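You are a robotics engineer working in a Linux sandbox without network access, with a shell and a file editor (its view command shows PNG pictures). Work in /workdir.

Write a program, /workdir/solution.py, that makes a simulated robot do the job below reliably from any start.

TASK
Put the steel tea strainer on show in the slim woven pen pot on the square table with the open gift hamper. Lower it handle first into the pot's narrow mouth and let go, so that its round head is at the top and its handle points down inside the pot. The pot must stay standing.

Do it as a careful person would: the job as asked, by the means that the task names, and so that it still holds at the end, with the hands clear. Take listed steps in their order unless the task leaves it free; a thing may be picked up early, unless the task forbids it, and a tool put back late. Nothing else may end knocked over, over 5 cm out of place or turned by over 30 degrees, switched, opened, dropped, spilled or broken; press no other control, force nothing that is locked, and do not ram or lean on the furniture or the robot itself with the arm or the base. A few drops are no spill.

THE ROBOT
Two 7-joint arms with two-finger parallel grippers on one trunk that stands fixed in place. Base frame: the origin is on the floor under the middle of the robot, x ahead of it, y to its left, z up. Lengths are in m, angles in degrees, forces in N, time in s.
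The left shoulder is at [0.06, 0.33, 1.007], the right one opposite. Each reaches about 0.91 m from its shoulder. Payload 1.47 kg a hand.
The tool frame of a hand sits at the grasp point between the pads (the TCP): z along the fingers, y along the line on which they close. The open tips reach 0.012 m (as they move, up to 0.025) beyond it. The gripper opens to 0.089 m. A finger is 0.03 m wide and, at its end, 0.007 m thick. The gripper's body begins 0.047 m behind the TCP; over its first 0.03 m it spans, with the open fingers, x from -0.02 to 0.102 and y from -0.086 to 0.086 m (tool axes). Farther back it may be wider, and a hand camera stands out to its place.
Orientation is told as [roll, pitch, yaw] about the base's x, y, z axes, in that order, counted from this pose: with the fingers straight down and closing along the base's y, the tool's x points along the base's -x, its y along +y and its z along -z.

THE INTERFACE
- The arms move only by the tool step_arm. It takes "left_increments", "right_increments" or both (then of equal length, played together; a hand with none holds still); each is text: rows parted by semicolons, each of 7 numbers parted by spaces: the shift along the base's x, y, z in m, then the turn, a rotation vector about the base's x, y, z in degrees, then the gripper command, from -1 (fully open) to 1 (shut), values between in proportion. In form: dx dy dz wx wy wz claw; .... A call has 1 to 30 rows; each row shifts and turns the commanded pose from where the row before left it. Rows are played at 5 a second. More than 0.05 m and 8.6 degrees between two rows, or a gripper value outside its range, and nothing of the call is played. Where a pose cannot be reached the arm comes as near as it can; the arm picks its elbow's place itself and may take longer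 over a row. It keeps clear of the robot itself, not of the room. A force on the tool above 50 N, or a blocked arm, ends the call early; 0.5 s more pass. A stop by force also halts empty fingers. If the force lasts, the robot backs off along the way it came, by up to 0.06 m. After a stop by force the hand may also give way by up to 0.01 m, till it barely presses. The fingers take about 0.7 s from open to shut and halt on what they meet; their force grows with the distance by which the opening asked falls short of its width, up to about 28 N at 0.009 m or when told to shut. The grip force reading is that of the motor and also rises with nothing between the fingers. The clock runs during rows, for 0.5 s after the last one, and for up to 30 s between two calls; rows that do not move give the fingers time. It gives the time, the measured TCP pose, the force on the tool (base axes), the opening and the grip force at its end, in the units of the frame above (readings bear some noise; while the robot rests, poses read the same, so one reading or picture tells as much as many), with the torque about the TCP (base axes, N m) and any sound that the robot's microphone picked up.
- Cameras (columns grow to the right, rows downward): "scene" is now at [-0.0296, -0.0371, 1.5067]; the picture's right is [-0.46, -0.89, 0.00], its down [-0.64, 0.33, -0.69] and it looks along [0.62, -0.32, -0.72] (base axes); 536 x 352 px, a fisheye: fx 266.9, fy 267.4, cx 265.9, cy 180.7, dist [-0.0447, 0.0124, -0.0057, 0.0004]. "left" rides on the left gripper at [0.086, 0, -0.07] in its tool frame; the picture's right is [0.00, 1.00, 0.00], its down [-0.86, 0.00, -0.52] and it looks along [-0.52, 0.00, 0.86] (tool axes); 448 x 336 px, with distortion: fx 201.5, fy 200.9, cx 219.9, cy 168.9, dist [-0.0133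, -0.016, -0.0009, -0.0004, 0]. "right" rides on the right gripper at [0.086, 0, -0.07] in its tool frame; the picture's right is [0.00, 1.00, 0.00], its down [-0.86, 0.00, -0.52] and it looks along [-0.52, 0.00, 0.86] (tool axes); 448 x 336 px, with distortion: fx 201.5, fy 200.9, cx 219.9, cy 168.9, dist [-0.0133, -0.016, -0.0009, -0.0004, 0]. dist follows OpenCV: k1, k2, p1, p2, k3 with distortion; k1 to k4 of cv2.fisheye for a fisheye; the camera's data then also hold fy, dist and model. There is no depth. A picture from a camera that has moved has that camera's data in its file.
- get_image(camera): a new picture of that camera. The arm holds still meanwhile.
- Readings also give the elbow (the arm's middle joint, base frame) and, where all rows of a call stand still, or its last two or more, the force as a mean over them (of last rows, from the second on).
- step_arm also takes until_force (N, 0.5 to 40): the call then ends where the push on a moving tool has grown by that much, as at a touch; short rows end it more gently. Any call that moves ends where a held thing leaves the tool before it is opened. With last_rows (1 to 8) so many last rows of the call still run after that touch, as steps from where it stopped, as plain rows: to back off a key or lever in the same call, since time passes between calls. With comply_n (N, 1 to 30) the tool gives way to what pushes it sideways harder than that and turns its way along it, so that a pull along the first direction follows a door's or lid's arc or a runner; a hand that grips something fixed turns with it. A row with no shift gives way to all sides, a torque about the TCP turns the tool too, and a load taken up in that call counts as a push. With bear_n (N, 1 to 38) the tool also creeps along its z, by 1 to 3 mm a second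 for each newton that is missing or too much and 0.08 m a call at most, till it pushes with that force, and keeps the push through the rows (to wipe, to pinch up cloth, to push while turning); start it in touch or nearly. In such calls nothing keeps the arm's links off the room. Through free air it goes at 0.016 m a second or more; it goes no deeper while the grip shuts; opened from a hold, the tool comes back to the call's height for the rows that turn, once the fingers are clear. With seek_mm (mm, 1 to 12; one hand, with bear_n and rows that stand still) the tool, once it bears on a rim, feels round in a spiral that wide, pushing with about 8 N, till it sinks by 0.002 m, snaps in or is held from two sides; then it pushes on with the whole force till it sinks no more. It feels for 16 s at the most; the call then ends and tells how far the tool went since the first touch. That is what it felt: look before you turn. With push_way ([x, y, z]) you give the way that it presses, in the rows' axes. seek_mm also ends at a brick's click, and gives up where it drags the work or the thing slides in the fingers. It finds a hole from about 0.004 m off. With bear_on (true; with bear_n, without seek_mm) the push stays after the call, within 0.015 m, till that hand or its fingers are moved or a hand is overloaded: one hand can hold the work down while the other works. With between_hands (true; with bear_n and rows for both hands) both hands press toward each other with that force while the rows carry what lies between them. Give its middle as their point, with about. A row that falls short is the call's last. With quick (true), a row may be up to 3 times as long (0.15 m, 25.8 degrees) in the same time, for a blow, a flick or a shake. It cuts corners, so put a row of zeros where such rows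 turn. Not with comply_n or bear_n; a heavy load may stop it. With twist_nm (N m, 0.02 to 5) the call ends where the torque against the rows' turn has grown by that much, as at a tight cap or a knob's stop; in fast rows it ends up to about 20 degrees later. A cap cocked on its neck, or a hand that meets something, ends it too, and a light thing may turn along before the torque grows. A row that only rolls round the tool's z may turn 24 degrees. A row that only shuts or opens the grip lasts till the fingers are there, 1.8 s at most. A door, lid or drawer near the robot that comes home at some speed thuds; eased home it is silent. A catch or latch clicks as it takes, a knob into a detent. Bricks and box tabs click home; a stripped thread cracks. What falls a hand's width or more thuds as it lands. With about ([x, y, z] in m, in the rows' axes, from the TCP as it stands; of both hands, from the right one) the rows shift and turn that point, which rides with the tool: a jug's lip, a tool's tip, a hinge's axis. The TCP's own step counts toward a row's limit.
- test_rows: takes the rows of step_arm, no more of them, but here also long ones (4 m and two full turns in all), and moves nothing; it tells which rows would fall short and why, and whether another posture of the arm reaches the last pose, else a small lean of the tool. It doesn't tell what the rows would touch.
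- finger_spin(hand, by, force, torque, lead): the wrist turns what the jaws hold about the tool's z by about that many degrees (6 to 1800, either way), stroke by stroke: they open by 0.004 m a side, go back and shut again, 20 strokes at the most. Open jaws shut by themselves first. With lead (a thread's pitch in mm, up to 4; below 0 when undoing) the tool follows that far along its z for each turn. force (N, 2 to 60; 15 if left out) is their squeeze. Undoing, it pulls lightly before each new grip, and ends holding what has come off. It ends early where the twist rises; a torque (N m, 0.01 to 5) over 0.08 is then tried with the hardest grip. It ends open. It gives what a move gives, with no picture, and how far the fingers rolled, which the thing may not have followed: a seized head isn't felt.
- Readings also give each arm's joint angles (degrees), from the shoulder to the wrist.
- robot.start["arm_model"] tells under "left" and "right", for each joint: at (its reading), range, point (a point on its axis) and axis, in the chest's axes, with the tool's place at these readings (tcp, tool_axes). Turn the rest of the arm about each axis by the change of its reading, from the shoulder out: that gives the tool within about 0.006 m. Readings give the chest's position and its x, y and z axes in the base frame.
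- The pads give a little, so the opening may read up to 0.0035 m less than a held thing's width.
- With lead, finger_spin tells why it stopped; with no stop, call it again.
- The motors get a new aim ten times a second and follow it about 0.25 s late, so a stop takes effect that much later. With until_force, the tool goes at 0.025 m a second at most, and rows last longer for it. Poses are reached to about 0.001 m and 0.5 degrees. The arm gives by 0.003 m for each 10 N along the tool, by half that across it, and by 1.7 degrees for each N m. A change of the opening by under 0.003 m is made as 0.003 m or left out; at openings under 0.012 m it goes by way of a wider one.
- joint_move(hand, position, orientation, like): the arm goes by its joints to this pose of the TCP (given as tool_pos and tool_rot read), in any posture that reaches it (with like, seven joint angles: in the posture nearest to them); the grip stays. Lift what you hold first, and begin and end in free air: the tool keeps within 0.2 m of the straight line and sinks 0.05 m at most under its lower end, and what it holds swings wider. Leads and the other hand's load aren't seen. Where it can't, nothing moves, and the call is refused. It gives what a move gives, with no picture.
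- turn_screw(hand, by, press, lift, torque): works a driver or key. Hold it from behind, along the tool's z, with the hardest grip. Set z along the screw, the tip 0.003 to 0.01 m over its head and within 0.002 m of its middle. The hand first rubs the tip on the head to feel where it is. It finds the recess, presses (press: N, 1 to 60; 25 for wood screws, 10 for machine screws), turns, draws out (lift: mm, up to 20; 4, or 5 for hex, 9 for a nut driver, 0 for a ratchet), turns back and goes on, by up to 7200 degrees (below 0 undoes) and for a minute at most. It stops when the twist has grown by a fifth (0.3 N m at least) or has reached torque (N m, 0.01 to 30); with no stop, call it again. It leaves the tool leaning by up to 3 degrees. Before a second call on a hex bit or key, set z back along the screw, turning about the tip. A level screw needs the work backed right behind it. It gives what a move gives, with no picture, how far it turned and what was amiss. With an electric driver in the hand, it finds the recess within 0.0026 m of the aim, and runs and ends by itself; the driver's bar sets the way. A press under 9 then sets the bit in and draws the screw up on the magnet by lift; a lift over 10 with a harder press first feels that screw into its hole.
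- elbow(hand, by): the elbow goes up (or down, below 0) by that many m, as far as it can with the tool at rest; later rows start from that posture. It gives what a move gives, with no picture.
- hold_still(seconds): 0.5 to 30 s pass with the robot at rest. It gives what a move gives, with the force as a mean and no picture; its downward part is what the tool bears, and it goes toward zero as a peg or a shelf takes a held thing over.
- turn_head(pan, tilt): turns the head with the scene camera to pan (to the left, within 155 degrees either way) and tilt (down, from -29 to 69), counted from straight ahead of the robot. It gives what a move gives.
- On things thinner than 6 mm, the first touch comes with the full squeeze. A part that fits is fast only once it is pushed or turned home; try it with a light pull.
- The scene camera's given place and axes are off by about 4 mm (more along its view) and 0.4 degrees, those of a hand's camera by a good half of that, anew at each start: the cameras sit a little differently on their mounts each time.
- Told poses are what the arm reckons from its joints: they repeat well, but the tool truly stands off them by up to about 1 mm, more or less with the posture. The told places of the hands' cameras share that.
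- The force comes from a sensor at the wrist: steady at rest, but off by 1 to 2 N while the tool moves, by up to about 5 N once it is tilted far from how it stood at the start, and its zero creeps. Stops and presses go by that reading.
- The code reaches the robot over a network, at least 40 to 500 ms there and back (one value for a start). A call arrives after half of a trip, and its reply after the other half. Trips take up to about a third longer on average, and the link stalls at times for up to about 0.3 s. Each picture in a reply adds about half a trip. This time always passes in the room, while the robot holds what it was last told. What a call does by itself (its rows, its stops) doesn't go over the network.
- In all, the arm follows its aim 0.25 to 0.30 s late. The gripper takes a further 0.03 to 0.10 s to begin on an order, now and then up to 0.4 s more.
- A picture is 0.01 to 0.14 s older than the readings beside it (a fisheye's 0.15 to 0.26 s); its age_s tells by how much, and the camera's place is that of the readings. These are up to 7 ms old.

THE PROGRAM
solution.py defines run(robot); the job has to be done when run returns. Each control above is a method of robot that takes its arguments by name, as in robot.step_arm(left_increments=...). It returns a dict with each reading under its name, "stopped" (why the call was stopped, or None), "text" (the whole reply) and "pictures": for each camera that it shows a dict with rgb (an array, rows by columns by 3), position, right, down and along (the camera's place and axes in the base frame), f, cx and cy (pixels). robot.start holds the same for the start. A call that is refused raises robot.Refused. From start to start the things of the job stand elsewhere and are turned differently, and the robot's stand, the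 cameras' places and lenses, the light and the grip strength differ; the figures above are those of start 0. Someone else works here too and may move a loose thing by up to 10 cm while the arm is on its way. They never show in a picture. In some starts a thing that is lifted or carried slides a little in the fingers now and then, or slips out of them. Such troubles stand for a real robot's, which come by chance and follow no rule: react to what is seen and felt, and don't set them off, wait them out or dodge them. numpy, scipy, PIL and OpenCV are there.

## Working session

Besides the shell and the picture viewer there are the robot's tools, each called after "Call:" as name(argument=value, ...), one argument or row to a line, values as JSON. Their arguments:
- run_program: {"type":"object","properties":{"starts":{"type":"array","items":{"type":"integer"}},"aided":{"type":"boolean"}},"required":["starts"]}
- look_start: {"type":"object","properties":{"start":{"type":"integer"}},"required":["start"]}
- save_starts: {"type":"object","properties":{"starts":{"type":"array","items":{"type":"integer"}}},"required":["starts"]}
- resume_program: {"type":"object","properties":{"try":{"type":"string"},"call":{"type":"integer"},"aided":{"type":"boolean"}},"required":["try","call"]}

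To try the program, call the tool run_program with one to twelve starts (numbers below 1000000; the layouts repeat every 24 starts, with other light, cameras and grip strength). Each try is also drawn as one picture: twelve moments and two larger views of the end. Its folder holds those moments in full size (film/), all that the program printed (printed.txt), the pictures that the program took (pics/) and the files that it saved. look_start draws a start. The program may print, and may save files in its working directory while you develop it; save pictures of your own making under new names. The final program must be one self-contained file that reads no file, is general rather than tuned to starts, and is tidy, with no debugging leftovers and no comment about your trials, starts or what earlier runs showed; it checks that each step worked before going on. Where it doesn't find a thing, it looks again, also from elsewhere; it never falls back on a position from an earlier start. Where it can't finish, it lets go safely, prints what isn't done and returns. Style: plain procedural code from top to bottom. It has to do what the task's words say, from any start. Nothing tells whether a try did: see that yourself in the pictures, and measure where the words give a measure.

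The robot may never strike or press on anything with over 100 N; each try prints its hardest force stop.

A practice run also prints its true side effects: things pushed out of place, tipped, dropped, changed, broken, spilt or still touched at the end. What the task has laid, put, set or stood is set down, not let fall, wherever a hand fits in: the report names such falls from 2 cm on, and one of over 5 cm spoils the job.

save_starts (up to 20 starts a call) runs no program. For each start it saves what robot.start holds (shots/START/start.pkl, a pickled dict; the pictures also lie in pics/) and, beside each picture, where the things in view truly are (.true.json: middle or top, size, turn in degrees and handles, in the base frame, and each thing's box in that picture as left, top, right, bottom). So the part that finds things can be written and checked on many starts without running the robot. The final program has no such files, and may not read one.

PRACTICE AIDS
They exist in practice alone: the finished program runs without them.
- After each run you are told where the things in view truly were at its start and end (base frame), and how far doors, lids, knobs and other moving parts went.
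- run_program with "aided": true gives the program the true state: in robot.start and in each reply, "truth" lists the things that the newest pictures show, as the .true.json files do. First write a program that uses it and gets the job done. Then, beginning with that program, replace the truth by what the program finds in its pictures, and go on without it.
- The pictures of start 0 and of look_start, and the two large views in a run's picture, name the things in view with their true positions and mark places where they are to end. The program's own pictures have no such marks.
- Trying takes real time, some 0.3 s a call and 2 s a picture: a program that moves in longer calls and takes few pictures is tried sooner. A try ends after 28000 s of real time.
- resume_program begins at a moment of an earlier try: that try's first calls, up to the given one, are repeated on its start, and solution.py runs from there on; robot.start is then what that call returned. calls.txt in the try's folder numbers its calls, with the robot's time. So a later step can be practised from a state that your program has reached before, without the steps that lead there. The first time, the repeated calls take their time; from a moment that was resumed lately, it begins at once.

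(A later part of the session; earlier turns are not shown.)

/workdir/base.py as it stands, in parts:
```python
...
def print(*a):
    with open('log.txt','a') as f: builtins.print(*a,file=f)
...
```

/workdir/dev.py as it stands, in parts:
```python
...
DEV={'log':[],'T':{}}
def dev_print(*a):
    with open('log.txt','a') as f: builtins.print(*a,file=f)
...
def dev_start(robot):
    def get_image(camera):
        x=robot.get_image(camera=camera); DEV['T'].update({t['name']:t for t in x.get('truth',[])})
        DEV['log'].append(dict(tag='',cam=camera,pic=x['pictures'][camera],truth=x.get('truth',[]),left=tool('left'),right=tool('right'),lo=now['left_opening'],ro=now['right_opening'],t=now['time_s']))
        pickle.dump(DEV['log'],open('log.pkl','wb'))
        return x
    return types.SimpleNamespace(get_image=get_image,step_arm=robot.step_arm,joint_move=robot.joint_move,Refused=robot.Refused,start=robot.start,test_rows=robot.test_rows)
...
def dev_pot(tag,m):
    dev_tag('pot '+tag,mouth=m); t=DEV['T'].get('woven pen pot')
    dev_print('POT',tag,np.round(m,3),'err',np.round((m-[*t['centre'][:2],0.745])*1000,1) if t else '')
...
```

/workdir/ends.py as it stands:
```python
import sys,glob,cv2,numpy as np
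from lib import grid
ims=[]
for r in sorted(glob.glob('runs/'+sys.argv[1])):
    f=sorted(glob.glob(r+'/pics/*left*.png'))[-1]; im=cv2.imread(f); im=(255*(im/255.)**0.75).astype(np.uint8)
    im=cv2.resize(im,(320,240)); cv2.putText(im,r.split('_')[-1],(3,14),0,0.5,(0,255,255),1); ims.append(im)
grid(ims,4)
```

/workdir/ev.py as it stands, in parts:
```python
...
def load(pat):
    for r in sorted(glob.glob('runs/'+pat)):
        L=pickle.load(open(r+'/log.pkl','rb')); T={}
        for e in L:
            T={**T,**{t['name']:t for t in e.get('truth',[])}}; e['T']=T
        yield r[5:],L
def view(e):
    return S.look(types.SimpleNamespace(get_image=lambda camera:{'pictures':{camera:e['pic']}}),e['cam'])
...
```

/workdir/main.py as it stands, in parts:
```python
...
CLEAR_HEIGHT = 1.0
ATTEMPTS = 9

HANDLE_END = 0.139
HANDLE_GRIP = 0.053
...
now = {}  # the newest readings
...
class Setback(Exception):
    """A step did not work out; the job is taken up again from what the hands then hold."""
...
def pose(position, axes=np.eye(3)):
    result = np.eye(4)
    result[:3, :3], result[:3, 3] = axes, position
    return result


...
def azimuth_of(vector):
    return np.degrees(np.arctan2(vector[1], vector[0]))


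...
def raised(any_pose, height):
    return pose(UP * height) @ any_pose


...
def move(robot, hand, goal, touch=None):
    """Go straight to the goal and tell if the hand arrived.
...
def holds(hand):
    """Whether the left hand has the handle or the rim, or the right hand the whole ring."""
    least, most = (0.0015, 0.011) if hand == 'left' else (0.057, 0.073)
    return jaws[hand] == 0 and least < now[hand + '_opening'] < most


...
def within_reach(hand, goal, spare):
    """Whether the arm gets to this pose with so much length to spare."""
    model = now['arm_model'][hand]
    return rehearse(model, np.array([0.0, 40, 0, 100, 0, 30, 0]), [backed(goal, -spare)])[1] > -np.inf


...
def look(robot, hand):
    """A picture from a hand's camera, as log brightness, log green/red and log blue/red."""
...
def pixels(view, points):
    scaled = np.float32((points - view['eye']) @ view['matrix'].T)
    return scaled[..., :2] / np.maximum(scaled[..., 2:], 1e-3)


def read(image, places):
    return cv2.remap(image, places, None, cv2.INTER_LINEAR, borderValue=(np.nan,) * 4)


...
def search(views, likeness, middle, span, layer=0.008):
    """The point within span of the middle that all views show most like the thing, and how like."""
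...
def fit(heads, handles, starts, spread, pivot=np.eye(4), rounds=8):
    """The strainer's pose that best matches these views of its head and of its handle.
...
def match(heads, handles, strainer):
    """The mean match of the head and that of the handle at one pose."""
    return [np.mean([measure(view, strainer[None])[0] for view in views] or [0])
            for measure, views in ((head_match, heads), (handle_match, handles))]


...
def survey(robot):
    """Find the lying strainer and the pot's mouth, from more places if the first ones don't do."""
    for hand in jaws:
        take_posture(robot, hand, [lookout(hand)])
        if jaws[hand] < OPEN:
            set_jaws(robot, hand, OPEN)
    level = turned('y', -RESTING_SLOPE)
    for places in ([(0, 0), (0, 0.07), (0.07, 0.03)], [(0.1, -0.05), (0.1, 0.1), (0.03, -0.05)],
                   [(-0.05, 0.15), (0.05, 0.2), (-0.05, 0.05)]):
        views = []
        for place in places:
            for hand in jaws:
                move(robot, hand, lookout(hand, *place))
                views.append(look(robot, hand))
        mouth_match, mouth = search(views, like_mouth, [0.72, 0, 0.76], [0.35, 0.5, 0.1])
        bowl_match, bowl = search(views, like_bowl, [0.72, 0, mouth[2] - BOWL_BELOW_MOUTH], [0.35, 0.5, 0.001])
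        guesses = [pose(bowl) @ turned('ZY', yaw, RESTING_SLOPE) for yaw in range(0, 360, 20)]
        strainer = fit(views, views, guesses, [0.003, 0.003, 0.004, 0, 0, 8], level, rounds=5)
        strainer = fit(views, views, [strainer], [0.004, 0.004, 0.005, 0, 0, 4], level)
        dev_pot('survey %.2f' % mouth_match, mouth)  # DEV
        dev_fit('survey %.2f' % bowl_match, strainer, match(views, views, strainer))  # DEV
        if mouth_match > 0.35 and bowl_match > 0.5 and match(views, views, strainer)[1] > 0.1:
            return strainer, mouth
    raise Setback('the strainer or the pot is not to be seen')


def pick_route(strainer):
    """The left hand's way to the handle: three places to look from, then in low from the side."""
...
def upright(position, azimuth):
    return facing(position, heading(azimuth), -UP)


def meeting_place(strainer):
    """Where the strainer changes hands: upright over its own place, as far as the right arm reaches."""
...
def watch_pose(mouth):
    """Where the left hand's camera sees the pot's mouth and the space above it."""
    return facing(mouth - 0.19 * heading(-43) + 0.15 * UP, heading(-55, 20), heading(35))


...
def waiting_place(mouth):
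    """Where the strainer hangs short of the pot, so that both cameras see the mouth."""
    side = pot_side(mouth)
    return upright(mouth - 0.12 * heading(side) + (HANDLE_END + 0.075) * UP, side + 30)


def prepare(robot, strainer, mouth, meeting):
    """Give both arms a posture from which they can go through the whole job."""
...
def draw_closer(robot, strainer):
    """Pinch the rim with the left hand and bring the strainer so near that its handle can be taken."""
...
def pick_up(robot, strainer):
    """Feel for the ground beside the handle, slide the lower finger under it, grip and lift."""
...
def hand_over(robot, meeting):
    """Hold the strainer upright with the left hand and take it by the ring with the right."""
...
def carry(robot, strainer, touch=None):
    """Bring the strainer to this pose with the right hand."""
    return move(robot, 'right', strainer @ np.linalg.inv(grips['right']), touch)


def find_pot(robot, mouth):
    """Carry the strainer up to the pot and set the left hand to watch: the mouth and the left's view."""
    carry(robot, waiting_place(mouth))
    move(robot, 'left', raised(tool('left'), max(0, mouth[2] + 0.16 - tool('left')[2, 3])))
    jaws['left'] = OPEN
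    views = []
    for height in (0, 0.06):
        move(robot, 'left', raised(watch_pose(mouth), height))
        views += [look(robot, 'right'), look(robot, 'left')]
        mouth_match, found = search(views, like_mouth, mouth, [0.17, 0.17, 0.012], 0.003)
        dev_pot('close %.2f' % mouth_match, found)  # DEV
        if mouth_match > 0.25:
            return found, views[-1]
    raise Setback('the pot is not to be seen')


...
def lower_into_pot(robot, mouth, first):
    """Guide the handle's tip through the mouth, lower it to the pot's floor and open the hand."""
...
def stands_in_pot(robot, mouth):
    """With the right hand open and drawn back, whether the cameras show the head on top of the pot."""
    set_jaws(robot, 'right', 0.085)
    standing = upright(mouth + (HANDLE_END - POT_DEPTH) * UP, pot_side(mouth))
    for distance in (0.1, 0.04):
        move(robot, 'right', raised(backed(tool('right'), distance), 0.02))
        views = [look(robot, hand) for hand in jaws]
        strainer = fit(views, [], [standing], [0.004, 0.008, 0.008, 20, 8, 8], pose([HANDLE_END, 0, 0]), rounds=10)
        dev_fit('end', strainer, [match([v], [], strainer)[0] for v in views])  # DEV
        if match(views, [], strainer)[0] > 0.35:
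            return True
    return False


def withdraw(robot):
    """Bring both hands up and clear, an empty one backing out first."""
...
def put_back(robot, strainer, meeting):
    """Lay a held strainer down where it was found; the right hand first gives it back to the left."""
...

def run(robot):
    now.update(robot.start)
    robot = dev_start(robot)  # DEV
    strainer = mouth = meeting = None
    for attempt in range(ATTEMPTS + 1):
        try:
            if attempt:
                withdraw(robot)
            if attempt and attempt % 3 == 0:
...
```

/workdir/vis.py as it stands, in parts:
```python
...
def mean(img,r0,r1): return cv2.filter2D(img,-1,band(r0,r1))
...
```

```bash
cd /workdir && cat > t.py <<'EOF'
import ev,numpy as np,solution as S,cv2,sys,time
np.set_printoptions(suppress=True,precision=2)
def smap(views,likeness,middle,span,layer=0.008):
    xs,ys,zs=(np.arange(c-h,c+h,s) for c,h,s in zip(middle,span,(S.CELL,S.CELL,layer))); out=[]
    for z in zs:
        plane=np.stack(np.broadcast_arrays(xs[:,None],ys,z),-1); total=count=0
        for v in views:
            tv=S.read(v['colour'],S.pixels(v,plane)); ins=cv2.erode(np.uint8(np.isfinite(tv[...,0])),np.ones((21,21)))
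            total=total+ins*likeness(*cv2.split(np.nan_to_num(tv))); count=count+ins
        out.append(total/np.maximum(count,0.7*len(views)))
    m=np.max(out,0); i=np.unravel_index(m.argmax(),m.shape); p=plane[i]; far=np.hypot(*(plane[...,:2]-p[:2]).transpose(2,0,1))>0.06
    j=np.unravel_index((m*far).argmax(),m.shape)
    return m.max(),m[j],(plane[j]-p)[:2]
R=[]
for pat in sys.argv[1:]:
  for n,L in ev.load(pat):
    E=L[:6]; V=[ev.view(e) for e in E]
    a=smap(V,S.like_mouth,[0.72,0,0.76],[0.35,0.5,0.1]); b=smap(V,S.like_bowl,[0.72,0,E[0]['mouth'][2]-0.087],[0.35,0.5,0.001])
    col=[np.median(v['colour'][:230].reshape(-1,3),0) for v in V[:2]]
    R.append([*a[:2],*b[:2],*col[0],*col[1]])
    if a[0]<0.5 or a[1]>0.2 or b[0]<0.68 or b[1]>0.45: print(n,'%.2f %.2f'%a[:2],a[2],'%.2f %.2f'%b[:2],b[2],*col)
print(len(R),np.mean(R,0),np.std(R,0),np.min(R,0),np.max(R,0),sep='\n')
EOF
(python3 t.py '023*' '024*' '025*' > o1.txt &  python3 t.py '026*' '028*' > o2.txt; wait); cat o1.txt o2.txt
```

```text
023_start21 0.41 0.16 [ 0.02 -0.36] 0.83 0.30 [-0.05 -0.12] [ 4.51 -0.31 -0.96] [ 4.14 -0.27 -0.79]
023_start8 0.70 0.17 [-0.06 -0.01] 0.65 0.42 [ 0.21 -0.13] [ 4.55 -0.32 -1.17] [ 4.52 -0.31 -0.92]
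024_start31 0.49 0.13 [ 0.01 -0.06] 0.67 0.33 [ 0.21 -0.02] [ 4.41 -0.34 -1.18] [ 4.19 -0.37 -1.05]
024_start33 0.65 0.24 [-0.05 -0.04] 0.77 0.28 [-0.2   0.11] [ 4.66 -0.33 -1.14] [ 4.62 -0.32 -0.94]
024_start36 0.71 0.16 [-0.05 -0.05] 0.90 0.50 [0.27 0.05] [ 4.44 -0.31 -1.17] [ 4.23 -0.33 -1.07]
024_start38 0.32 0.11 [-0.1   0.17] 0.72 0.33 [-0.02 -0.12] [ 4.26 -0.38 -1.34] [ 4.15 -0.37 -1.02]
025_start55 0.55 0.15 [ 0.01 -0.06] 0.67 0.32 [ 0.2  -0.12] [ 4.63 -0.38 -1.21] [ 4.32 -0.38 -1.03]
28
[ 0.6   0.15  0.79  0.37  4.45 -0.34 -1.19  4.22 -0.34 -0.98]
[0.09 0.03 0.07 0.05 0.1  0.03 0.07 0.14 0.03 0.06]
[ 0.32  0.11  0.65  0.28  4.26 -0.4  -1.34  3.9  -0.39 -1.07]
[ 0.71  0.24  0.9   0.5   4.66 -0.24 -0.96  4.62 -0.27 -0.79]
026_start2027 0.62 0.10 [ 0.02 -0.06] 0.83 0.45 [0.28 0.02] [ 4.29 -0.34 -1.28] [ 4.02 -0.36 -1.06]
028_start7212 0.68 0.15 [-0.05 -0.05] 0.92 0.49 [0.27 0.05] [ 4.53 -0.3  -1.15] [ 4.28 -0.36 -1.04]
028_start7213 0.68 0.20 [-0.05 -0.03] 0.91 0.42 [0.26 0.02] [ 4.35 -0.35 -1.22] [ 4.34 -0.36 -0.98]
028_start7214 0.43 0.12 [-0.09  0.22] 0.67 0.29 [ 0.21 -0.02] [ 4.71 -0.32 -1.06] [ 4.43 -0.35 -0.93]
028_start7215 0.74 0.19 [-0.03 -0.05] 0.89 0.45 [0.26 0.05] [ 4.43 -0.33 -1.06] [ 4.22 -0.32 -0.91]
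028_start7216 0.66 0.13 [-0.05 -0.04] 0.93 0.46 [0.26 0.04] [ 4.36 -0.33 -1.19] [ 4.03 -0.36 -1.06]
028_start7217 0.70 0.17 [ 0.02 -0.06] 0.88 0.57 [0.26 0.04] [ 4.34 -0.34 -1.17] [ 4.02 -0.31 -0.96]
028_start7220 0.44 0.18 [ 0.   -0.06] 0.56 0.30 [0.29 0.02] [ 4.58 -0.3  -1.13] [ 4.26 -0.46 -1.21]
028_start7221 0.33 0.15 [0.   0.13] 0.67 0.39 [-0.04 -0.11] [ 4.31 -0.33 -1.07] [ 3.84 -0.33 -0.87]
028_start7223 0.60 0.22 [-0.06 -0.03] 0.85 0.44 [0.29 0.03] [ 4.48 -0.35 -1.22] [ 4.28 -0.34 -1.04]
24
[ 0.61  0.15  0.8   0.39  4.44 -0.34 -1.18  4.16 -0.35 -0.98]
[0.1  0.03 0.09 0.07 0.1  0.02 0.07 0.17 0.04 0.08]
[ 0.33  0.1   0.56  0.29  4.29 -0.39 -1.33  3.84 -0.46 -1.21]
[ 0.74  0.22  0.93  0.57  4.71 -0.29 -1.06  4.43 -0.29 -0.86]
```

```bash
cd /workdir && python3 - <<'EOF'
s=open('t.py').read()
s=s.replace("""    a=smap(V""","""    for k in (0,1):
        med=np.median([np.median(v['colour'][:230].reshape(-1,3),0) for v in V[k::2]],0); nom=[[4.45,-0.34,-1.18],[4.19,-0.345,-0.98]][k]
        for v in V[k::2]: v['colour']=v['colour']-np.float32(med-nom)*np.float32(0.8)
    a=smap(V""")
open('t2.py','w').write(s)
EOF
(python3 t2.py '023*' '024*' '025*' > o1.txt &  python3 t2.py '026*' '028*' > o2.txt; wait); cat o1.txt o2.txt | cut -c1-75
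```

```text
023_start21 0.41 0.17 [ 0.02 -0.36] 0.74 0.35 [ 0.44 -0.59] [ 4.48 -0.33 -1
024_start31 0.51 0.13 [ 0.01 -0.06] 0.66 0.33 [ 0.21 -0.02] [ 4.43 -0.34 -1
024_start33 0.65 0.21 [-0.05 -0.04] 0.90 0.32 [0.26 0.05] [ 4.5  -0.34 -1.1
024_start36 0.70 0.17 [-0.05 -0.05] 0.91 0.48 [0.27 0.05] [ 4.47 -0.33 -1.1
024_start38 0.33 0.10 [-0.1   0.22] 0.68 0.36 [-0.01 -0.13] [ 4.41 -0.35 -1
28
[ 0.61  0.15  0.79  0.37  4.47 -0.34 -1.16  4.21 -0.35 -0.99]
[0.08 0.02 0.07 0.04 0.04 0.01 0.03 0.04 0.01 0.02]
[ 0.33  0.1   0.66  0.31  4.4  -0.35 -1.2   4.13 -0.36 -1.04]
[ 0.71  0.21  0.91  0.48  4.54 -0.31 -1.09  4.32 -0.33 -0.94]
028_start7212 0.68 0.15 [-0.05 -0.05] 0.93 0.48 [0.27 0.05] [ 4.55 -0.33 -1
028_start7216 0.66 0.15 [-0.05 -0.04] 0.93 0.45 [0.26 0.04] [ 4.47 -0.34 -1
028_start7217 0.70 0.20 [ 0.02 -0.06] 0.89 0.55 [0.26 0.04] [ 4.36 -0.34 -1
028_start7221 0.35 0.16 [0.   0.13] 0.63 0.27 [ 0.12 -0.24] [ 4.42 -0.33 -1
028_start7223 0.56 0.20 [-0.06 -0.03] 0.88 0.45 [0.27 0.03] [ 4.46 -0.34 -1
24
[ 0.63  0.15  0.79  0.38  4.47 -0.34 -1.15  4.2  -0.35 -0.99]
[0.08 0.03 0.08 0.07 0.05 0.   0.03 0.07 0.01 0.02]
[ 0.35  0.11  0.63  0.26  4.36 -0.35 -1.2   4.12 -0.37 -1.03]
[ 0.74  0.2   0.93  0.55  4.59 -0.33 -1.09  4.33 -0.34 -0.96]
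```

```bash
cd /workdir && python3 - <<'EOF'
s=open('main.py').read()
def rep(a,b):
    global s
    assert s.count(a)==1,a
    s=s.replace(a,b)
rep("        if mouth_match > 0.35 and bowl_match > 0.5 and match(views, views, strainer)[1] > 0.1:\n",
    "        head, handle = match(views, views, strainer)\n        if mouth_match > 0.24 and bowl_match > 0.35 and head > 0.3 and handle > 0.1:\n")
a=s.index('def run(robot):')
s=s[:a]+'''def give_up(robot, strainer, meeting):
    """Lay the strainer down if a hand still holds it, and tell what is not done."""
    for _ in range(3):
        try:
            withdraw(robot)
            put_back(robot, strainer, meeting)
            break
        except Setback as setback:
            print('Setback:', setback)
    print('Not done: the strainer is not in the pen pot.')
    if holds('left') or holds('right'):
        print('It could not be laid down safely either and is still held.')


def run(robot):
    now.update(robot.start)
    robot = dev_start(robot)  # DEV
    strainer = mouth = meeting = None
    for attempt in range(ATTEMPTS):
        try:
            if attempt:
                withdraw(robot)
            if attempt and attempt % TRIES_PER_GRIP == 0:
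                put_back(robot, strainer, meeting)
            if not holds('left') and not holds('right'):
                strainer, mouth = survey(robot)
                if not within_reach('left', pick_route(strainer)[-1], 0.015):
                    draw_closer(robot, strainer)
                    strainer, mouth = survey(robot)
                meeting = meeting_place(strainer)
                prepare(robot, strainer, mouth, meeting)
                pick_up(robot, strainer)
            if not holds('right'):
                hand_over(robot, meeting)
            mouth, view = find_pot(robot, mouth)
            try:
                lower_into_pot(robot, mouth, view)
            except Setback:
                if holds('right'):  # a strainer that has slipped out may well have landed in the pot
                    raise
            if not stands_in_pot(robot, mouth):
                raise Setback('the strainer is not to be seen in the pot')
            withdraw(robot)
            print('The strainer stands in the pen pot.')
            return
        except Setback as setback:
            print('Setback:', setback)
            dev_print('SETBACK', setback)  # DEV
    give_up(robot, strainer, meeting)
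'''
rep("ATTEMPTS = 9\n","ATTEMPTS = 9\nTRIES_PER_GRIP = 3\n")
open('main.py','w').write(s)
EOF
cat main.py dev.py > solution.py
cat > t.py <<'EOF'
import ev,numpy as np,solution as S,sys
R=[];Q=[]
for pat in ('025*','026*','028*'):
  for n,L in ev.load(pat):
    E=[e for e in L if e['tag'].startswith('pot close')][:2]; mouth=E[0]['mouth']; V=[ev.view(e) for e in E]
    st=S.upright(mouth+0.017*S.UP,S.azimuth_of(mouth-[0.06,-0.33,0]))
    s=S.fit(V,[],[st],[0.004,0.008,0.008,20,8,8],S.pose([0.139,0,0]),rounds=10); R.append([S.match([v],[],s)[0] for v in V]+[S.match(V,[],s)[0]])
print(np.mean(R,0).round(2),np.max(R,0).round(2))
EOF
python3 t.py
```

```text
[0.19 0.33 0.26] [0.38 0.62 0.39]
```

```bash
cd /workdir && sed -i 's/if match(views, \[\], strainer)\[0\] > 0.35:/if match(views, [], strainer)[0] > 0.47:/' main.py && grep -n "0.47:" main.py && cat > x1.py <<'EOF'

# ---- experiment: forced setbacks, chosen by the layout
_run=run
def run(robot):
    global stands_in_pot, watch, ATTEMPTS, measure_offer, find_pot
    y=[t for t in robot.start['truth'] if t['name']=='woven pen pot'][0]['centre']
    key=round(y[1],2)
    if key==-0.05:      # the end check fails although the strainer is in the pot
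        ATTEMPTS=2
        stands_in_pot=lambda robot,mouth: False
    elif key==-0.15:    # the pot never seems to stand still
        ATTEMPTS=4
        def watch(robot,mouth,first): raise Setback('forced')
    elif key==-0.12:    # the hand-over never works
        ATTEMPTS=2
        def measure_offer(*a): raise Setback('forced')
    else:               # the pot is 8 cm from where it was seen
        _f=find_pot; first=[1]
        def find_pot(robot,mouth):
            if first: first.pop(); mouth=mouth+[0.05,0.06,0]
            return _f(robot,mouth)
    _run(robot)
EOF
cat main.py dev.py x1.py > solution.py && python3 -c "import solution"
```

```text
661:        if match(views, [], strainer)[0] > 0.47:
```

Call:
run_program(
  starts=[0,1,4,7],
  aided=true,
)

```text
start 0: the program ran to its end; ended at 202 s after 119 calls; force stops 0; side effects: none; picture: runs/029_start0/film.png
truly, at the start (base frame, m): tea strainer middle [0.675, 0.173, 0.65], turned -135.0 degrees; woven pen pot middle [0.701, -0.048, 0.683], turned 106.0 degrees; agarbatti stick middle [0.616, 0.05, 0.712], turned -135.0 degrees; incense box middle [0.774, -0.103, 0.737], turned -143.0 degrees; incense holder middle [0.61, 0.044, 0.641], turned -135.0 degrees
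truly, at the end (base frame, m): tea strainer middle [0.701, -0.048, 0.721], turned -159.0 degrees; woven pen pot middle [0.701, -0.048, 0.682], turned 106.0 degrees; agarbatti stick middle [0.616, 0.05, 0.712], turned -135.0 degrees; incense box middle [0.774, -0.103, 0.737], turned -143.0 degrees; oval woven mat middle [0.666, 0.137, 0.623], turned -135.0 degrees; snack jar middle [0.868, 0.228, 0.717], turned -170.0 degrees; snack jar middle [0.853, 0.151, 0.718], turned -162.0 degrees; incense holder middle [0.61, 0.044, 0.641], turned -135.0 degrees; snack jar middle [0.837, 0.025, 0.726], turned -146.0 degrees; incense box middle [0.922, 0.127, 0.756], turned -115.0 degrees; snack jar middle [0.932, 0.194, 0.736], turned -178.0 degrees
Setback: the strainer is not to be seen in the pot
Setback: the strainer or the pot is not to be seen
Not done: the strainer is not in the pen pot.

start 1: the program ran to its end; ended at 356 s after 174 calls; force stops 0; side effects: none; picture: runs/029_start1/film.png
truly, at the start (base frame, m): tea strainer middle [0.648, 0.082, 0.65], turned -135.0 degrees; woven pen pot middle [0.661, -0.146, 0.683], turned 170.0 degrees; incense box middle [0.747, -0.194, 0.737], turned -143.0 degrees; agarbatti stick middle [0.588, -0.041, 0.712], turned -135.0 degrees; incense holder middle [0.582, -0.047, 0.641], turned -135.0 degrees; snack jar middle [0.809, -0.066, 0.726], turned -146.0 degrees
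truly, at the end (base frame, m): tea strainer middle [0.627, 0.127, 0.649], turned -140.0 degrees; woven pen pot middle [0.661, -0.146, 0.683], turned 170.0 degrees; agarbatti stick middle [0.589, -0.041, 0.712], turned -135.0 degrees; snack jar middle [0.84, 0.137, 0.717], turned -170.0 degrees; incense holder middle [0.582, -0.048, 0.641], turned -135.0 degrees; snack jar middle [0.826, 0.06, 0.718], turned -162.0 degrees; oval woven mat middle [0.639, 0.046, 0.623], turned -135.0 degrees; incense box middle [0.747, -0.194, 0.737], turned -143.0 degrees; snack jar middle [0.904, 0.103, 0.736], turned -178.0 degrees; incense box middle [0.894, 0.036, 0.756], turned -115.0 degrees; snack jar middle [0.809, -0.066, 0.726], turned -146.0 degrees; spice jar middle [0.865, -0.02, 0.725], turned -154.0 degrees; hamper insert middle [0.852, 0.024, 0.654], turned -102.0 degrees
Setback: forced
Setback: forced
Setback: forced
Setback: forced
Not done: the strainer is not in the pen pot.

start 4: the program ran to its end; ended at 131 s after 60 calls; force stops 0; side effects: none; picture: runs/029_start4/film.png
truly, at the start (base frame, m): tea strainer middle [0.671, 0.105, 0.65], turned -135.0 degrees; woven pen pot middle [0.701, -0.117, 0.683], turned 117.0 degrees; agarbatti stick middle [0.612, -0.018, 0.712], turned -135.0 degrees; incense box middle [0.77, -0.17, 0.737], turned -143.0 degrees; incense holder middle [0.605, -0.024, 0.641], turned -135.0 degrees
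truly, at the end (base frame, m): tea strainer middle [0.673, 0.107, 0.65], turned -151.0 degrees; woven pen pot middle [0.701, -0.117, 0.683], turned 117.0 degrees; agarbatti stick middle [0.612, -0.018, 0.712], turned -135.0 degrees; incense holder middle [0.605, -0.024, 0.641], turned -135.0 degrees; snack jar middle [0.863, 0.16, 0.717], turned -170.0 degrees; snack jar middle [0.849, 0.084, 0.718], turned -162.0 degrees; oval woven mat middle [0.662, 0.07, 0.623], turned -135.0 degrees; incense box middle [0.77, -0.17, 0.737], turned -143.0 degrees; incense box middle [0.917, 0.059, 0.756], turned -115.0 degrees; snack jar middle [0.832, -0.043, 0.726], turned -146.0 degrees; snack jar middle [0.928, 0.126, 0.736], turned -178.0 degrees; spice jar middle [0.888, 0.004, 0.725], turned -154.0 degrees; hamper insert middle [0.875, 0.047, 0.654], turned -102.0 degrees; hamper box middle [0.902, 0.042, 0.672], turned -102.0 degrees; hamper lid middle [0.99, 0.023, 0.763], turned -102.0 degrees
Setback: forced
Setback: forced
Not done: the strainer is not in the pen pot.

start 7: the program ran to its end; ended at 191 s after 103 calls; force stops 0; side effects: none; picture: runs/029_start7/film.png
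truly, at the start (base frame, m): tea strainer middle [0.69, 0.054, 0.65], turned -135.0 degrees; woven pen pot middle [0.736, -0.141, 0.683], turned -135.0 degrees; snack jar middle [0.882, 0.109, 0.717], turned -170.0 degrees; agarbatti stick middle [0.631, -0.069, 0.712], turned -135.0 degrees; oval woven mat middle [0.68, 0.019, 0.623], turned -135.0 degrees; snack jar middle [0.868, 0.032, 0.718], turned -162.0 degrees; snack jar middle [0.947, 0.075, 0.736], turned -178.0 degrees
truly, at the end (base frame, m): tea strainer middle [0.735, -0.135, 0.72], turned -128.0 degrees; woven pen pot middle [0.735, -0.14, 0.682], turned -136.0 degrees; agarbatti stick middle [0.631, -0.069, 0.712], turned -135.0 degrees; incense box middle [0.789, -0.222, 0.737], turned -143.0 degrees; incense holder middle [0.625, -0.076, 0.641], turned -135.0 degrees; snack jar middle [0.852, -0.094, 0.726], turned -146.0 degrees; oval woven mat middle [0.681, 0.018, 0.623], turned -135.0 degrees; snack jar middle [0.868, 0.032, 0.718], turned -162.0 degrees; snack jar middle [0.882, 0.109, 0.717], turned -170.0 degrees; incense box middle [0.937, 0.007, 0.756], turned -115.0 degrees; spice jar middle [0.907, -0.048, 0.725], turned -154.0 degrees; snack jar middle [0.947, 0.075, 0.736], turned -178.0 degrees; hamper insert middle [0.894, -0.004, 0.654], turned -102.0 degrees
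Setback: the strainer is not where it was
The strainer stands in the pen pot.
```

```bash
cd /workdir && python3 sm.py '029*'; grep -E "survey" runs/029_start0/log.txt | cut -c1-110; grep -E "POT" runs/029_start7/log.txt | cut -c1-110; grep -nE "SETBACK|FIT survey|HOLD" runs/029_start1/log.txt | cut -c1-120
```

```text
029_start0 pot0.63|SV 0.86 0.45|st3 h0.68/0.49|z12 s0.01|off1 0.75 [3 -1 2 3 0 2]|lean -9|off3 0.51 [3 0 -1 3 2 0]|pot0.56|hold4 0.63 [3 1 3 3 2 7]|roll-0.00 0.626|**the strainer is not to be seen in the pot**|pot0.11|SV 0.32 0.10|pot0.10|SV 0.26 -0.23|pot0.10|SV 0.31 -0.16|**the strainer or the pot is not to be seen**
029_start1 pot0.45|SV 0.69 0.59|st3 h0.60/0.49|z13 s0.02|off1 0.73 [0 3 0 0 1 -1]|lean -9|off3 0.54 [1 2 -3 1 3 -2]|pot0.52|**forced**|pot0.57|**forced**|pot0.58|**forced**|pot0.45|SV 0.71 0.26|st3 h0.62/0.58|z12 s0.00|off1 0.69 [1 2 0 1 1 0]|lean -10|off3 0.60 [4 1 -4 4 1 -2]|pot0.54|**forced**
029_start4 pot0.57|SV 0.91 0.55|st3 h0.60/0.25|z11 s0.03|**forced**|**forced**
029_start7 pot0.61|SV 0.81 0.57|st2 h0.17/-0.16|**the strainer is not where it was**|pot0.59|SV 0.86 0.19|st3 h0.58/0.16|z16 s0.06|off1 0.72 [2 1 2 2 -1 1]|lean -7|off3 0.60 [2 1 2 2 0 0]|pot0.34|hold4 0.78 [1 -1 1 1 -2 0]|roll0.00 0.626|end 0.48 0.73
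POT survey 0.63 [ 0.703 -0.047  0.748] err [2. 1. 3.]
FIT survey 0.86 [0.645 0.143 0.659] [ 0.7   0.68 -0.24] 0.69 0.45 err ring [ 3  0 -1] tip [ 3 -2 -1]
POT survey 0.11 [0.676 0.064 0.66 ] err [-25. 112. -85.]
FIT survey 0.32 [ 1.075 -0.492  0.568] [ 0.75 -0.61 -0.24] 0.18 0.10 err ring [209 -81 572] tip [106 -75 706]
POT survey 0.10 [0.676 0.064 0.66 ] err [-25. 112. -85.]
FIT survey 0.26 [0.952 0.215 0.569] [ 0.52  0.82 -0.24] 0.17 -0.23 err ring [206 -22 359] tip [103  -3 492]
POT survey 0.10 [0.592 0.13  0.7  ] err [-109.  178.  -45.]
FIT survey 0.31 [0.756 0.001 0.612] [-0.08  0.97 -0.24] 0.25 -0.16 err ring [157 -26  66] tip [ 52  42 183]
POT survey 0.61 [ 0.736 -0.137  0.748] err [0. 4. 3.]
POT survey 0.59 [ 0.736 -0.137  0.748] err [0. 4. 3.]
POT close 0.34 [ 0.733 -0.13   0.754] err [-3. 11.  9.]
12:FIT survey 0.69 [0.616 0.051 0.668] [ 0.69  0.69 -0.24] 0.64 0.59 err ring [-2  1  7] tip [-2  0  7]
33:HOLD before [ 0.0552 -0.0087  0.0105] 0.12 0.0304
36:HOLD lifted [ 0.0551 -0.0001  0.0127] 0.02 0.0027
58:SETBACK forced
68:SETBACK forced
78:SETBACK forced
113:FIT survey 0.71 [0.6   0.077 0.669] [ 0.75  0.62 -0.24] 0.63 0.26 err ring [-2  0  7] tip [-2  0  7]
134:HOLD before [ 0.0558 -0.0096  0.0094] 0.10 0.0296
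137:HOLD lifted [ 0.0558 -0.0006  0.0117] 0.00 0.0027
159:SETBACK forced
```

```bash
cd /workdir && python3 - <<'EOF'
s=open('main.py').read()
a=s.index("    views = []\n    for height in (0, 0.06):"); b=s.index("    raise Setback('the pot is not to be seen')")
s=s[:a]+'''    for height in (0, 0.02, 0.06):
        move(robot, 'left', raised(watch_pose(mouth), height))
        views = [look(robot, 'right'), look(robot, 'left')]
        mouth_match, found = search(views, like_mouth, mouth, [0.17, 0.17, 0.012], 0.003)
        dev_pot('close %.2f' % mouth_match, found)  # DEV
        if mouth_match > 0.25:
            if np.linalg.norm(found[:2] - mouth[:2]) < 0.025:
                return found, views[-1]
            mouth = np.r_[found[:2], mouth[2]]
            carry(robot, waiting_place(mouth))
'''+s[b:]
open('main.py','w').write(s)
EOF
cat > x1.py <<'EOF'

# ---- experiment: the pot is not where it was seen
_run=run
def run(robot):
    global find_pot
    y=[t for t in robot.start['truth'] if t['name']=='woven pen pot'][0]['centre']
    off={-0.05:[0.08,0.04,0],-0.15:[-0.03,-0.09,0],-0.12:[-0.09,0.03,0]}.get(round(y[1],2),[0.05,0.06,0])
    _f=find_pot; first=[1]
    def find_pot(robot,mouth):
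        if first: first.pop(); mouth=mouth+off
        return _f(robot,mouth)
    _run(robot)
EOF
cat main.py dev.py x1.py > solution.py && python3 -c "import solution"
```

```text
(no output)
```

Call:
run_program(
  starts=[0,1,4,7],
  aided=true,
)

```text
start 0: the program ran to its end; ended at 132 s after 80 calls; force stops 0; side effects: none; picture: runs/030_start0/film.png
truly, at the start (base frame, m): tea strainer middle [0.675, 0.173, 0.65], turned -135.0 degrees; woven pen pot middle [0.701, -0.048, 0.683], turned 106.0 degrees; agarbatti stick middle [0.616, 0.05, 0.712], turned -135.0 degrees; incense box middle [0.774, -0.103, 0.737], turned -143.0 degrees; incense holder middle [0.61, 0.044, 0.641], turned -135.0 degrees
truly, at the end (base frame, m): tea strainer middle [0.7, -0.047, 0.721], turned -155.0 degrees; woven pen pot middle [0.701, -0.048, 0.682], turned 106.0 degrees; agarbatti stick middle [0.616, 0.05, 0.712], turned -135.0 degrees; incense box middle [0.774, -0.103, 0.737], turned -143.0 degrees; incense holder middle [0.61, 0.044, 0.641], turned -135.0 degrees; oval woven mat middle [0.666, 0.138, 0.623], turned -135.0 degrees; snack jar middle [0.837, 0.025, 0.726], turned -146.0 degrees; snack jar middle [0.853, 0.151, 0.718], turned -162.0 degrees; snack jar middle [0.868, 0.228, 0.717], turned -170.0 degrees; spice jar middle [0.893, 0.072, 0.725], turned -154.0 degrees; incense box middle [0.922, 0.127, 0.756], turned -115.0 degrees
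The strainer stands in the pen pot.

start 1: the program ran to its end; ended at 187 s after 107 calls; force stops 0; side effects: none; picture: runs/030_start1/film.png
truly, at the start (base frame, m): tea strainer middle [0.648, 0.082, 0.65], turned -135.0 degrees; woven pen pot middle [0.661, -0.146, 0.683], turned 170.0 degrees; incense box middle [0.747, -0.194, 0.737], turned -143.0 degrees; agarbatti stick middle [0.588, -0.041, 0.712], turned -135.0 degrees; incense holder middle [0.582, -0.047, 0.641], turned -135.0 degrees; snack jar middle [0.809, -0.066, 0.726], turned -146.0 degrees
truly, at the end (base frame, m): tea strainer middle [0.66, -0.147, 0.721], turned -169.0 degrees; woven pen pot middle [0.661, -0.146, 0.682], turned 170.0 degrees; agarbatti stick middle [0.588, -0.041, 0.712], turned -135.0 degrees; incense box middle [0.747, -0.194, 0.737], turned -143.0 degrees; incense holder middle [0.582, -0.047, 0.641], turned -135.0 degrees; oval woven mat middle [0.638, 0.047, 0.623], turned -135.0 degrees; snack jar middle [0.809, -0.066, 0.726], turned -146.0 degrees; snack jar middle [0.826, 0.06, 0.718], turned -162.0 degrees; snack jar middle [0.84, 0.137, 0.717], turned -170.0 degrees
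Setback: the strainer is not where it was
The strainer stands in the pen pot.

start 4: the program ran to its end; ended at 178 s after 107 calls; force stops 0; side effects: none; picture: runs/030_start4/film.png
truly, at the start (base frame, m): tea strainer middle [0.671, 0.105, 0.65], turned -135.0 degrees; woven pen pot middle [0.701, -0.117, 0.683], turned 117.0 degrees; agarbatti stick middle [0.612, -0.018, 0.712], turned -135.0 degrees; incense box middle [0.77, -0.17, 0.737], turned -143.0 degrees; incense holder middle [0.605, -0.024, 0.641], turned -135.0 degrees
truly, at the end (base frame, m): tea strainer middle [0.703, -0.118, 0.72], turned -168.0 degrees; woven pen pot middle [0.701, -0.117, 0.682], turned 117.0 degrees; agarbatti stick middle [0.612, -0.018, 0.712], turned -135.0 degrees; incense box middle [0.77, -0.17, 0.737], turned -143.0 degrees; incense holder middle [0.606, -0.024, 0.641], turned -135.0 degrees; oval woven mat middle [0.662, 0.07, 0.623], turned -135.0 degrees; snack jar middle [0.832, -0.043, 0.726], turned -146.0 degrees; snack jar middle [0.849, 0.084, 0.718], turned -162.0 degrees; snack jar middle [0.863, 0.16, 0.717], turned -170.0 degrees; spice jar middle [0.888, 0.004, 0.725], turned -154.0 degrees; incense box middle [0.917, 0.059, 0.756], turned -115.0 degrees
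Setback: the strainer is not where it was
The strainer stands in the pen pot.

start 7: the program ran to its end; ended at 143 s after 80 calls; force stops 0; side effects: none; picture: runs/030_start7/film.png
truly, at the start (base frame, m): tea strainer middle [0.69, 0.054, 0.65], turned -135.0 degrees; woven pen pot middle [0.736, -0.141, 0.683], turned -135.0 degrees; snack jar middle [0.882, 0.109, 0.717], turned -170.0 degrees; agarbatti stick middle [0.631, -0.069, 0.712], turned -135.0 degrees; oval woven mat middle [0.68, 0.019, 0.623], turned -135.0 degrees; snack jar middle [0.868, 0.032, 0.718], turned -162.0 degrees; snack jar middle [0.947, 0.075, 0.736], turned -178.0 degrees
truly, at the end (base frame, m): tea strainer middle [0.749, -0.137, 0.719], turned -119.0 degrees; woven pen pot middle [0.738, -0.141, 0.682], turned -138.0 degrees; agarbatti stick middle [0.631, -0.069, 0.712], turned -135.0 degrees; incense box middle [0.789, -0.222, 0.737], turned -143.0 degrees; incense holder middle [0.625, -0.076, 0.641], turned -135.0 degrees; snack jar middle [0.852, -0.094, 0.726], turned -146.0 degrees; oval woven mat middle [0.681, 0.018, 0.623], turned -135.0 degrees; snack jar middle [0.868, 0.032, 0.718], turned -162.0 degrees; snack jar middle [0.882, 0.109, 0.717], turned -170.0 degrees; spice jar middle [0.907, -0.048, 0.725], turned -154.0 degrees; incense box middle [0.937, 0.007, 0.756], turned -115.0 degrees
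The strainer stands in the pen pot.
```

```bash
cd /workdir && python3 sm.py '030*'; grep -h "POT close" runs/030*/log.txt | cut -c1-100; grep -E "^  r|FIT (down|hold|end)" runs/030_start7/log.txt | tail -18 | cut -c1-165
```

```text
030_start0 pot0.68|SV 0.86 0.53|st3 h0.68/0.37|z11 s0.02|off1 0.71 [2 -1 1 2 1 1]|lean -9|off3 0.52 [0 0 0 0 2 0]|pot0.40|pot0.57|hold4 0.76 [7 0 5 6 3 6]|roll-0.00 0.625|end 0.85 0.78
030_start1 pot0.46|SV 0.69 0.62|st2 h0.16/0.01|**the strainer is not where it was**|pot0.41|SV 0.69 0.54|st3 h0.59/0.32|z12 s-0.00|off1 0.69 [1 1 -2 1 1 -2]|lean -10|off3 0.51 [0 1 -2 0 1 -2]|pot0.61|pot0.76|hold4 0.80 [3 2 1 3 1 4]|roll-0.01 0.625|end 0.83 0.69
030_start4 pot0.59|SV 0.90 0.53|st2 h0.14/-0.03|**the strainer is not where it was**|pot0.54|SV 0.94 0.53|st3 h0.59/0.16|z13 s0.06|off1 0.65 [2 2 2 2 3 -1]|lean -7|off3 0.61 [4 1 -1 4 2 1]|pot0.70|pot0.54|hold4 0.67 [5 2 -3 4 7 0]|roll0.01 0.627|end 0.79 0.58
030_start7 pot0.60|SV 0.81 0.60|st3 h0.60/0.38|z14 s-0.03|off1 0.73 [2 -1 3 2 2 3]|lean -12|off3 0.49 [6 1 1 6 1 -1]|pot0.35|pot0.53|hold4 0.38 [6 0 0 6 -1 -1]|roll-0.00 0.631|end 0.65 0.64
POT close 0.40 [ 0.703 -0.042  0.745] err [2. 6. 0.]
POT close 0.57 [ 0.704 -0.044  0.745] err [3. 4. 0.]
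POT close 0.61 [ 0.653 -0.148  0.759] err [-8. -2. 14.]
POT close 0.76 [ 0.66  -0.144  0.747] err [-1.  2.  2.]
POT close 0.70 [ 0.698 -0.115  0.745] err [-3.  2.  0.]
POT close 0.54 [ 0.699 -0.114  0.745] err [-2.  3.  0.]
POT close 0.35 [ 0.733 -0.13   0.754] err [-3. 11.  9.]
POT close 0.53 [ 0.734 -0.138  0.751] err [-2.  3.  6.]
FIT hold [ 0.735 -0.138  0.941] [-0.02 -0.02 -1.  ] 0.80 0.71 err ring [6 0 1] tip [ 6  0 -1]
  r 100.1 [0.7288, -0.1398, 0.9223] [0, 32, 20, 116, 10, -25, -18] 0.064 [-0.4, 0.1, -0.1] 
FIT hold [ 0.735 -0.137  0.919] [-0.    0.01 -1.  ] 0.80 0.80 err ring [7 1 2] tip [ 7  0 -1]
  r 102.8 [0.7276, -0.1408, 0.9044] [4, 34, 17, 116, 13, -28, -19] 0.064 [-0.1, -0.2, 0.3] 
FIT hold [ 0.733 -0.139  0.903] [ 0.01  0.   -1.  ] 0.80 0.76 err ring [6 0 0] tip [ 6  1 -2]
  r 106.2 [0.7289, -0.1396, 0.8769] [3, 38, 17, 115, 12, -31, -18] 0.064 [-0.2, -0.1, 0.1] 
FIT hold [ 0.734 -0.139  0.875] [-0.    0.01 -1.  ] 0.79 0.38 err ring [6 0 0] tip [ 6 -1 -1]
  r 112.9 [0.7295, -0.1401, 0.7679] [3, 56, 17, 108, 5, -40, -18] 0.064 [-0.2, 0.3, 0.0] stopped in row 27 (right hand): the force on the tool changed by as much as 
  r 114.2 [0.7291, -0.1402, 0.7683] [3, 56, 17, 108, 5, -41, -18] 0.064 [-0.5, -0.1, 1.3] stopped in row 3 (right hand): the force on the tool changed by as much as 
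FIT down [ 0.734 -0.139  0.767] [ 0.01 -0.   -1.  ] -0.00 err ring [ 7 -1 -1] tip [ 7  0 -1] foot [0.631, 0.822]
  r 115.4 [0.7292, -0.1403, 0.7724] [2, 54, 17, 109, 4, -40, -18] 0.064 [-0.4, 0.0, -0.3] 
  r 117.0 [0.7291, -0.1402, 0.7723] [2, 55, 17, 109, 4, -40, -18] 0.0848 [-0.3, -0.2, 0.0] 
  r 118.2 [0.7291, -0.1402, 0.7723] [2, 55, 17, 109, 4, -40, -18] 0.0848 [-0.2, 0.1, 0.0] 
  r 120.1 [0.6482, -0.1664, 0.8454] [-3, 34, 20, 133, 4, -43, -14] 0.0848 [-0.3, 0.1, 0.1] 
FIT end [ 0.756 -0.133  0.766] [-0.16  0.   -0.99] 0.65 0.64 err ring [-2  3 -2] tip [-2  5  7]
  r 131.4 [0.6484, -0.1662, 0.8454] [-3, 34, 20, 133, 4, -43, -14] 0.0848 [-0.2, 0.3, 0.2] 
  r 137.1 [0.5909, -0.1853, 0.8842] [-7, 20, 22, 147, 1, -44, -9] 0.0848 [-0.1, 0.0, 0.2] 
  r 143.3 [0.591, -0.1856, 0.96] [-12, 5, 25, 148, -7, -30, 2] 0.0848 [0.0, -0.2, 0.1] 
```

```bash
cd /workdir && python3 ends.py '030*'
```

```text
(no output)
```

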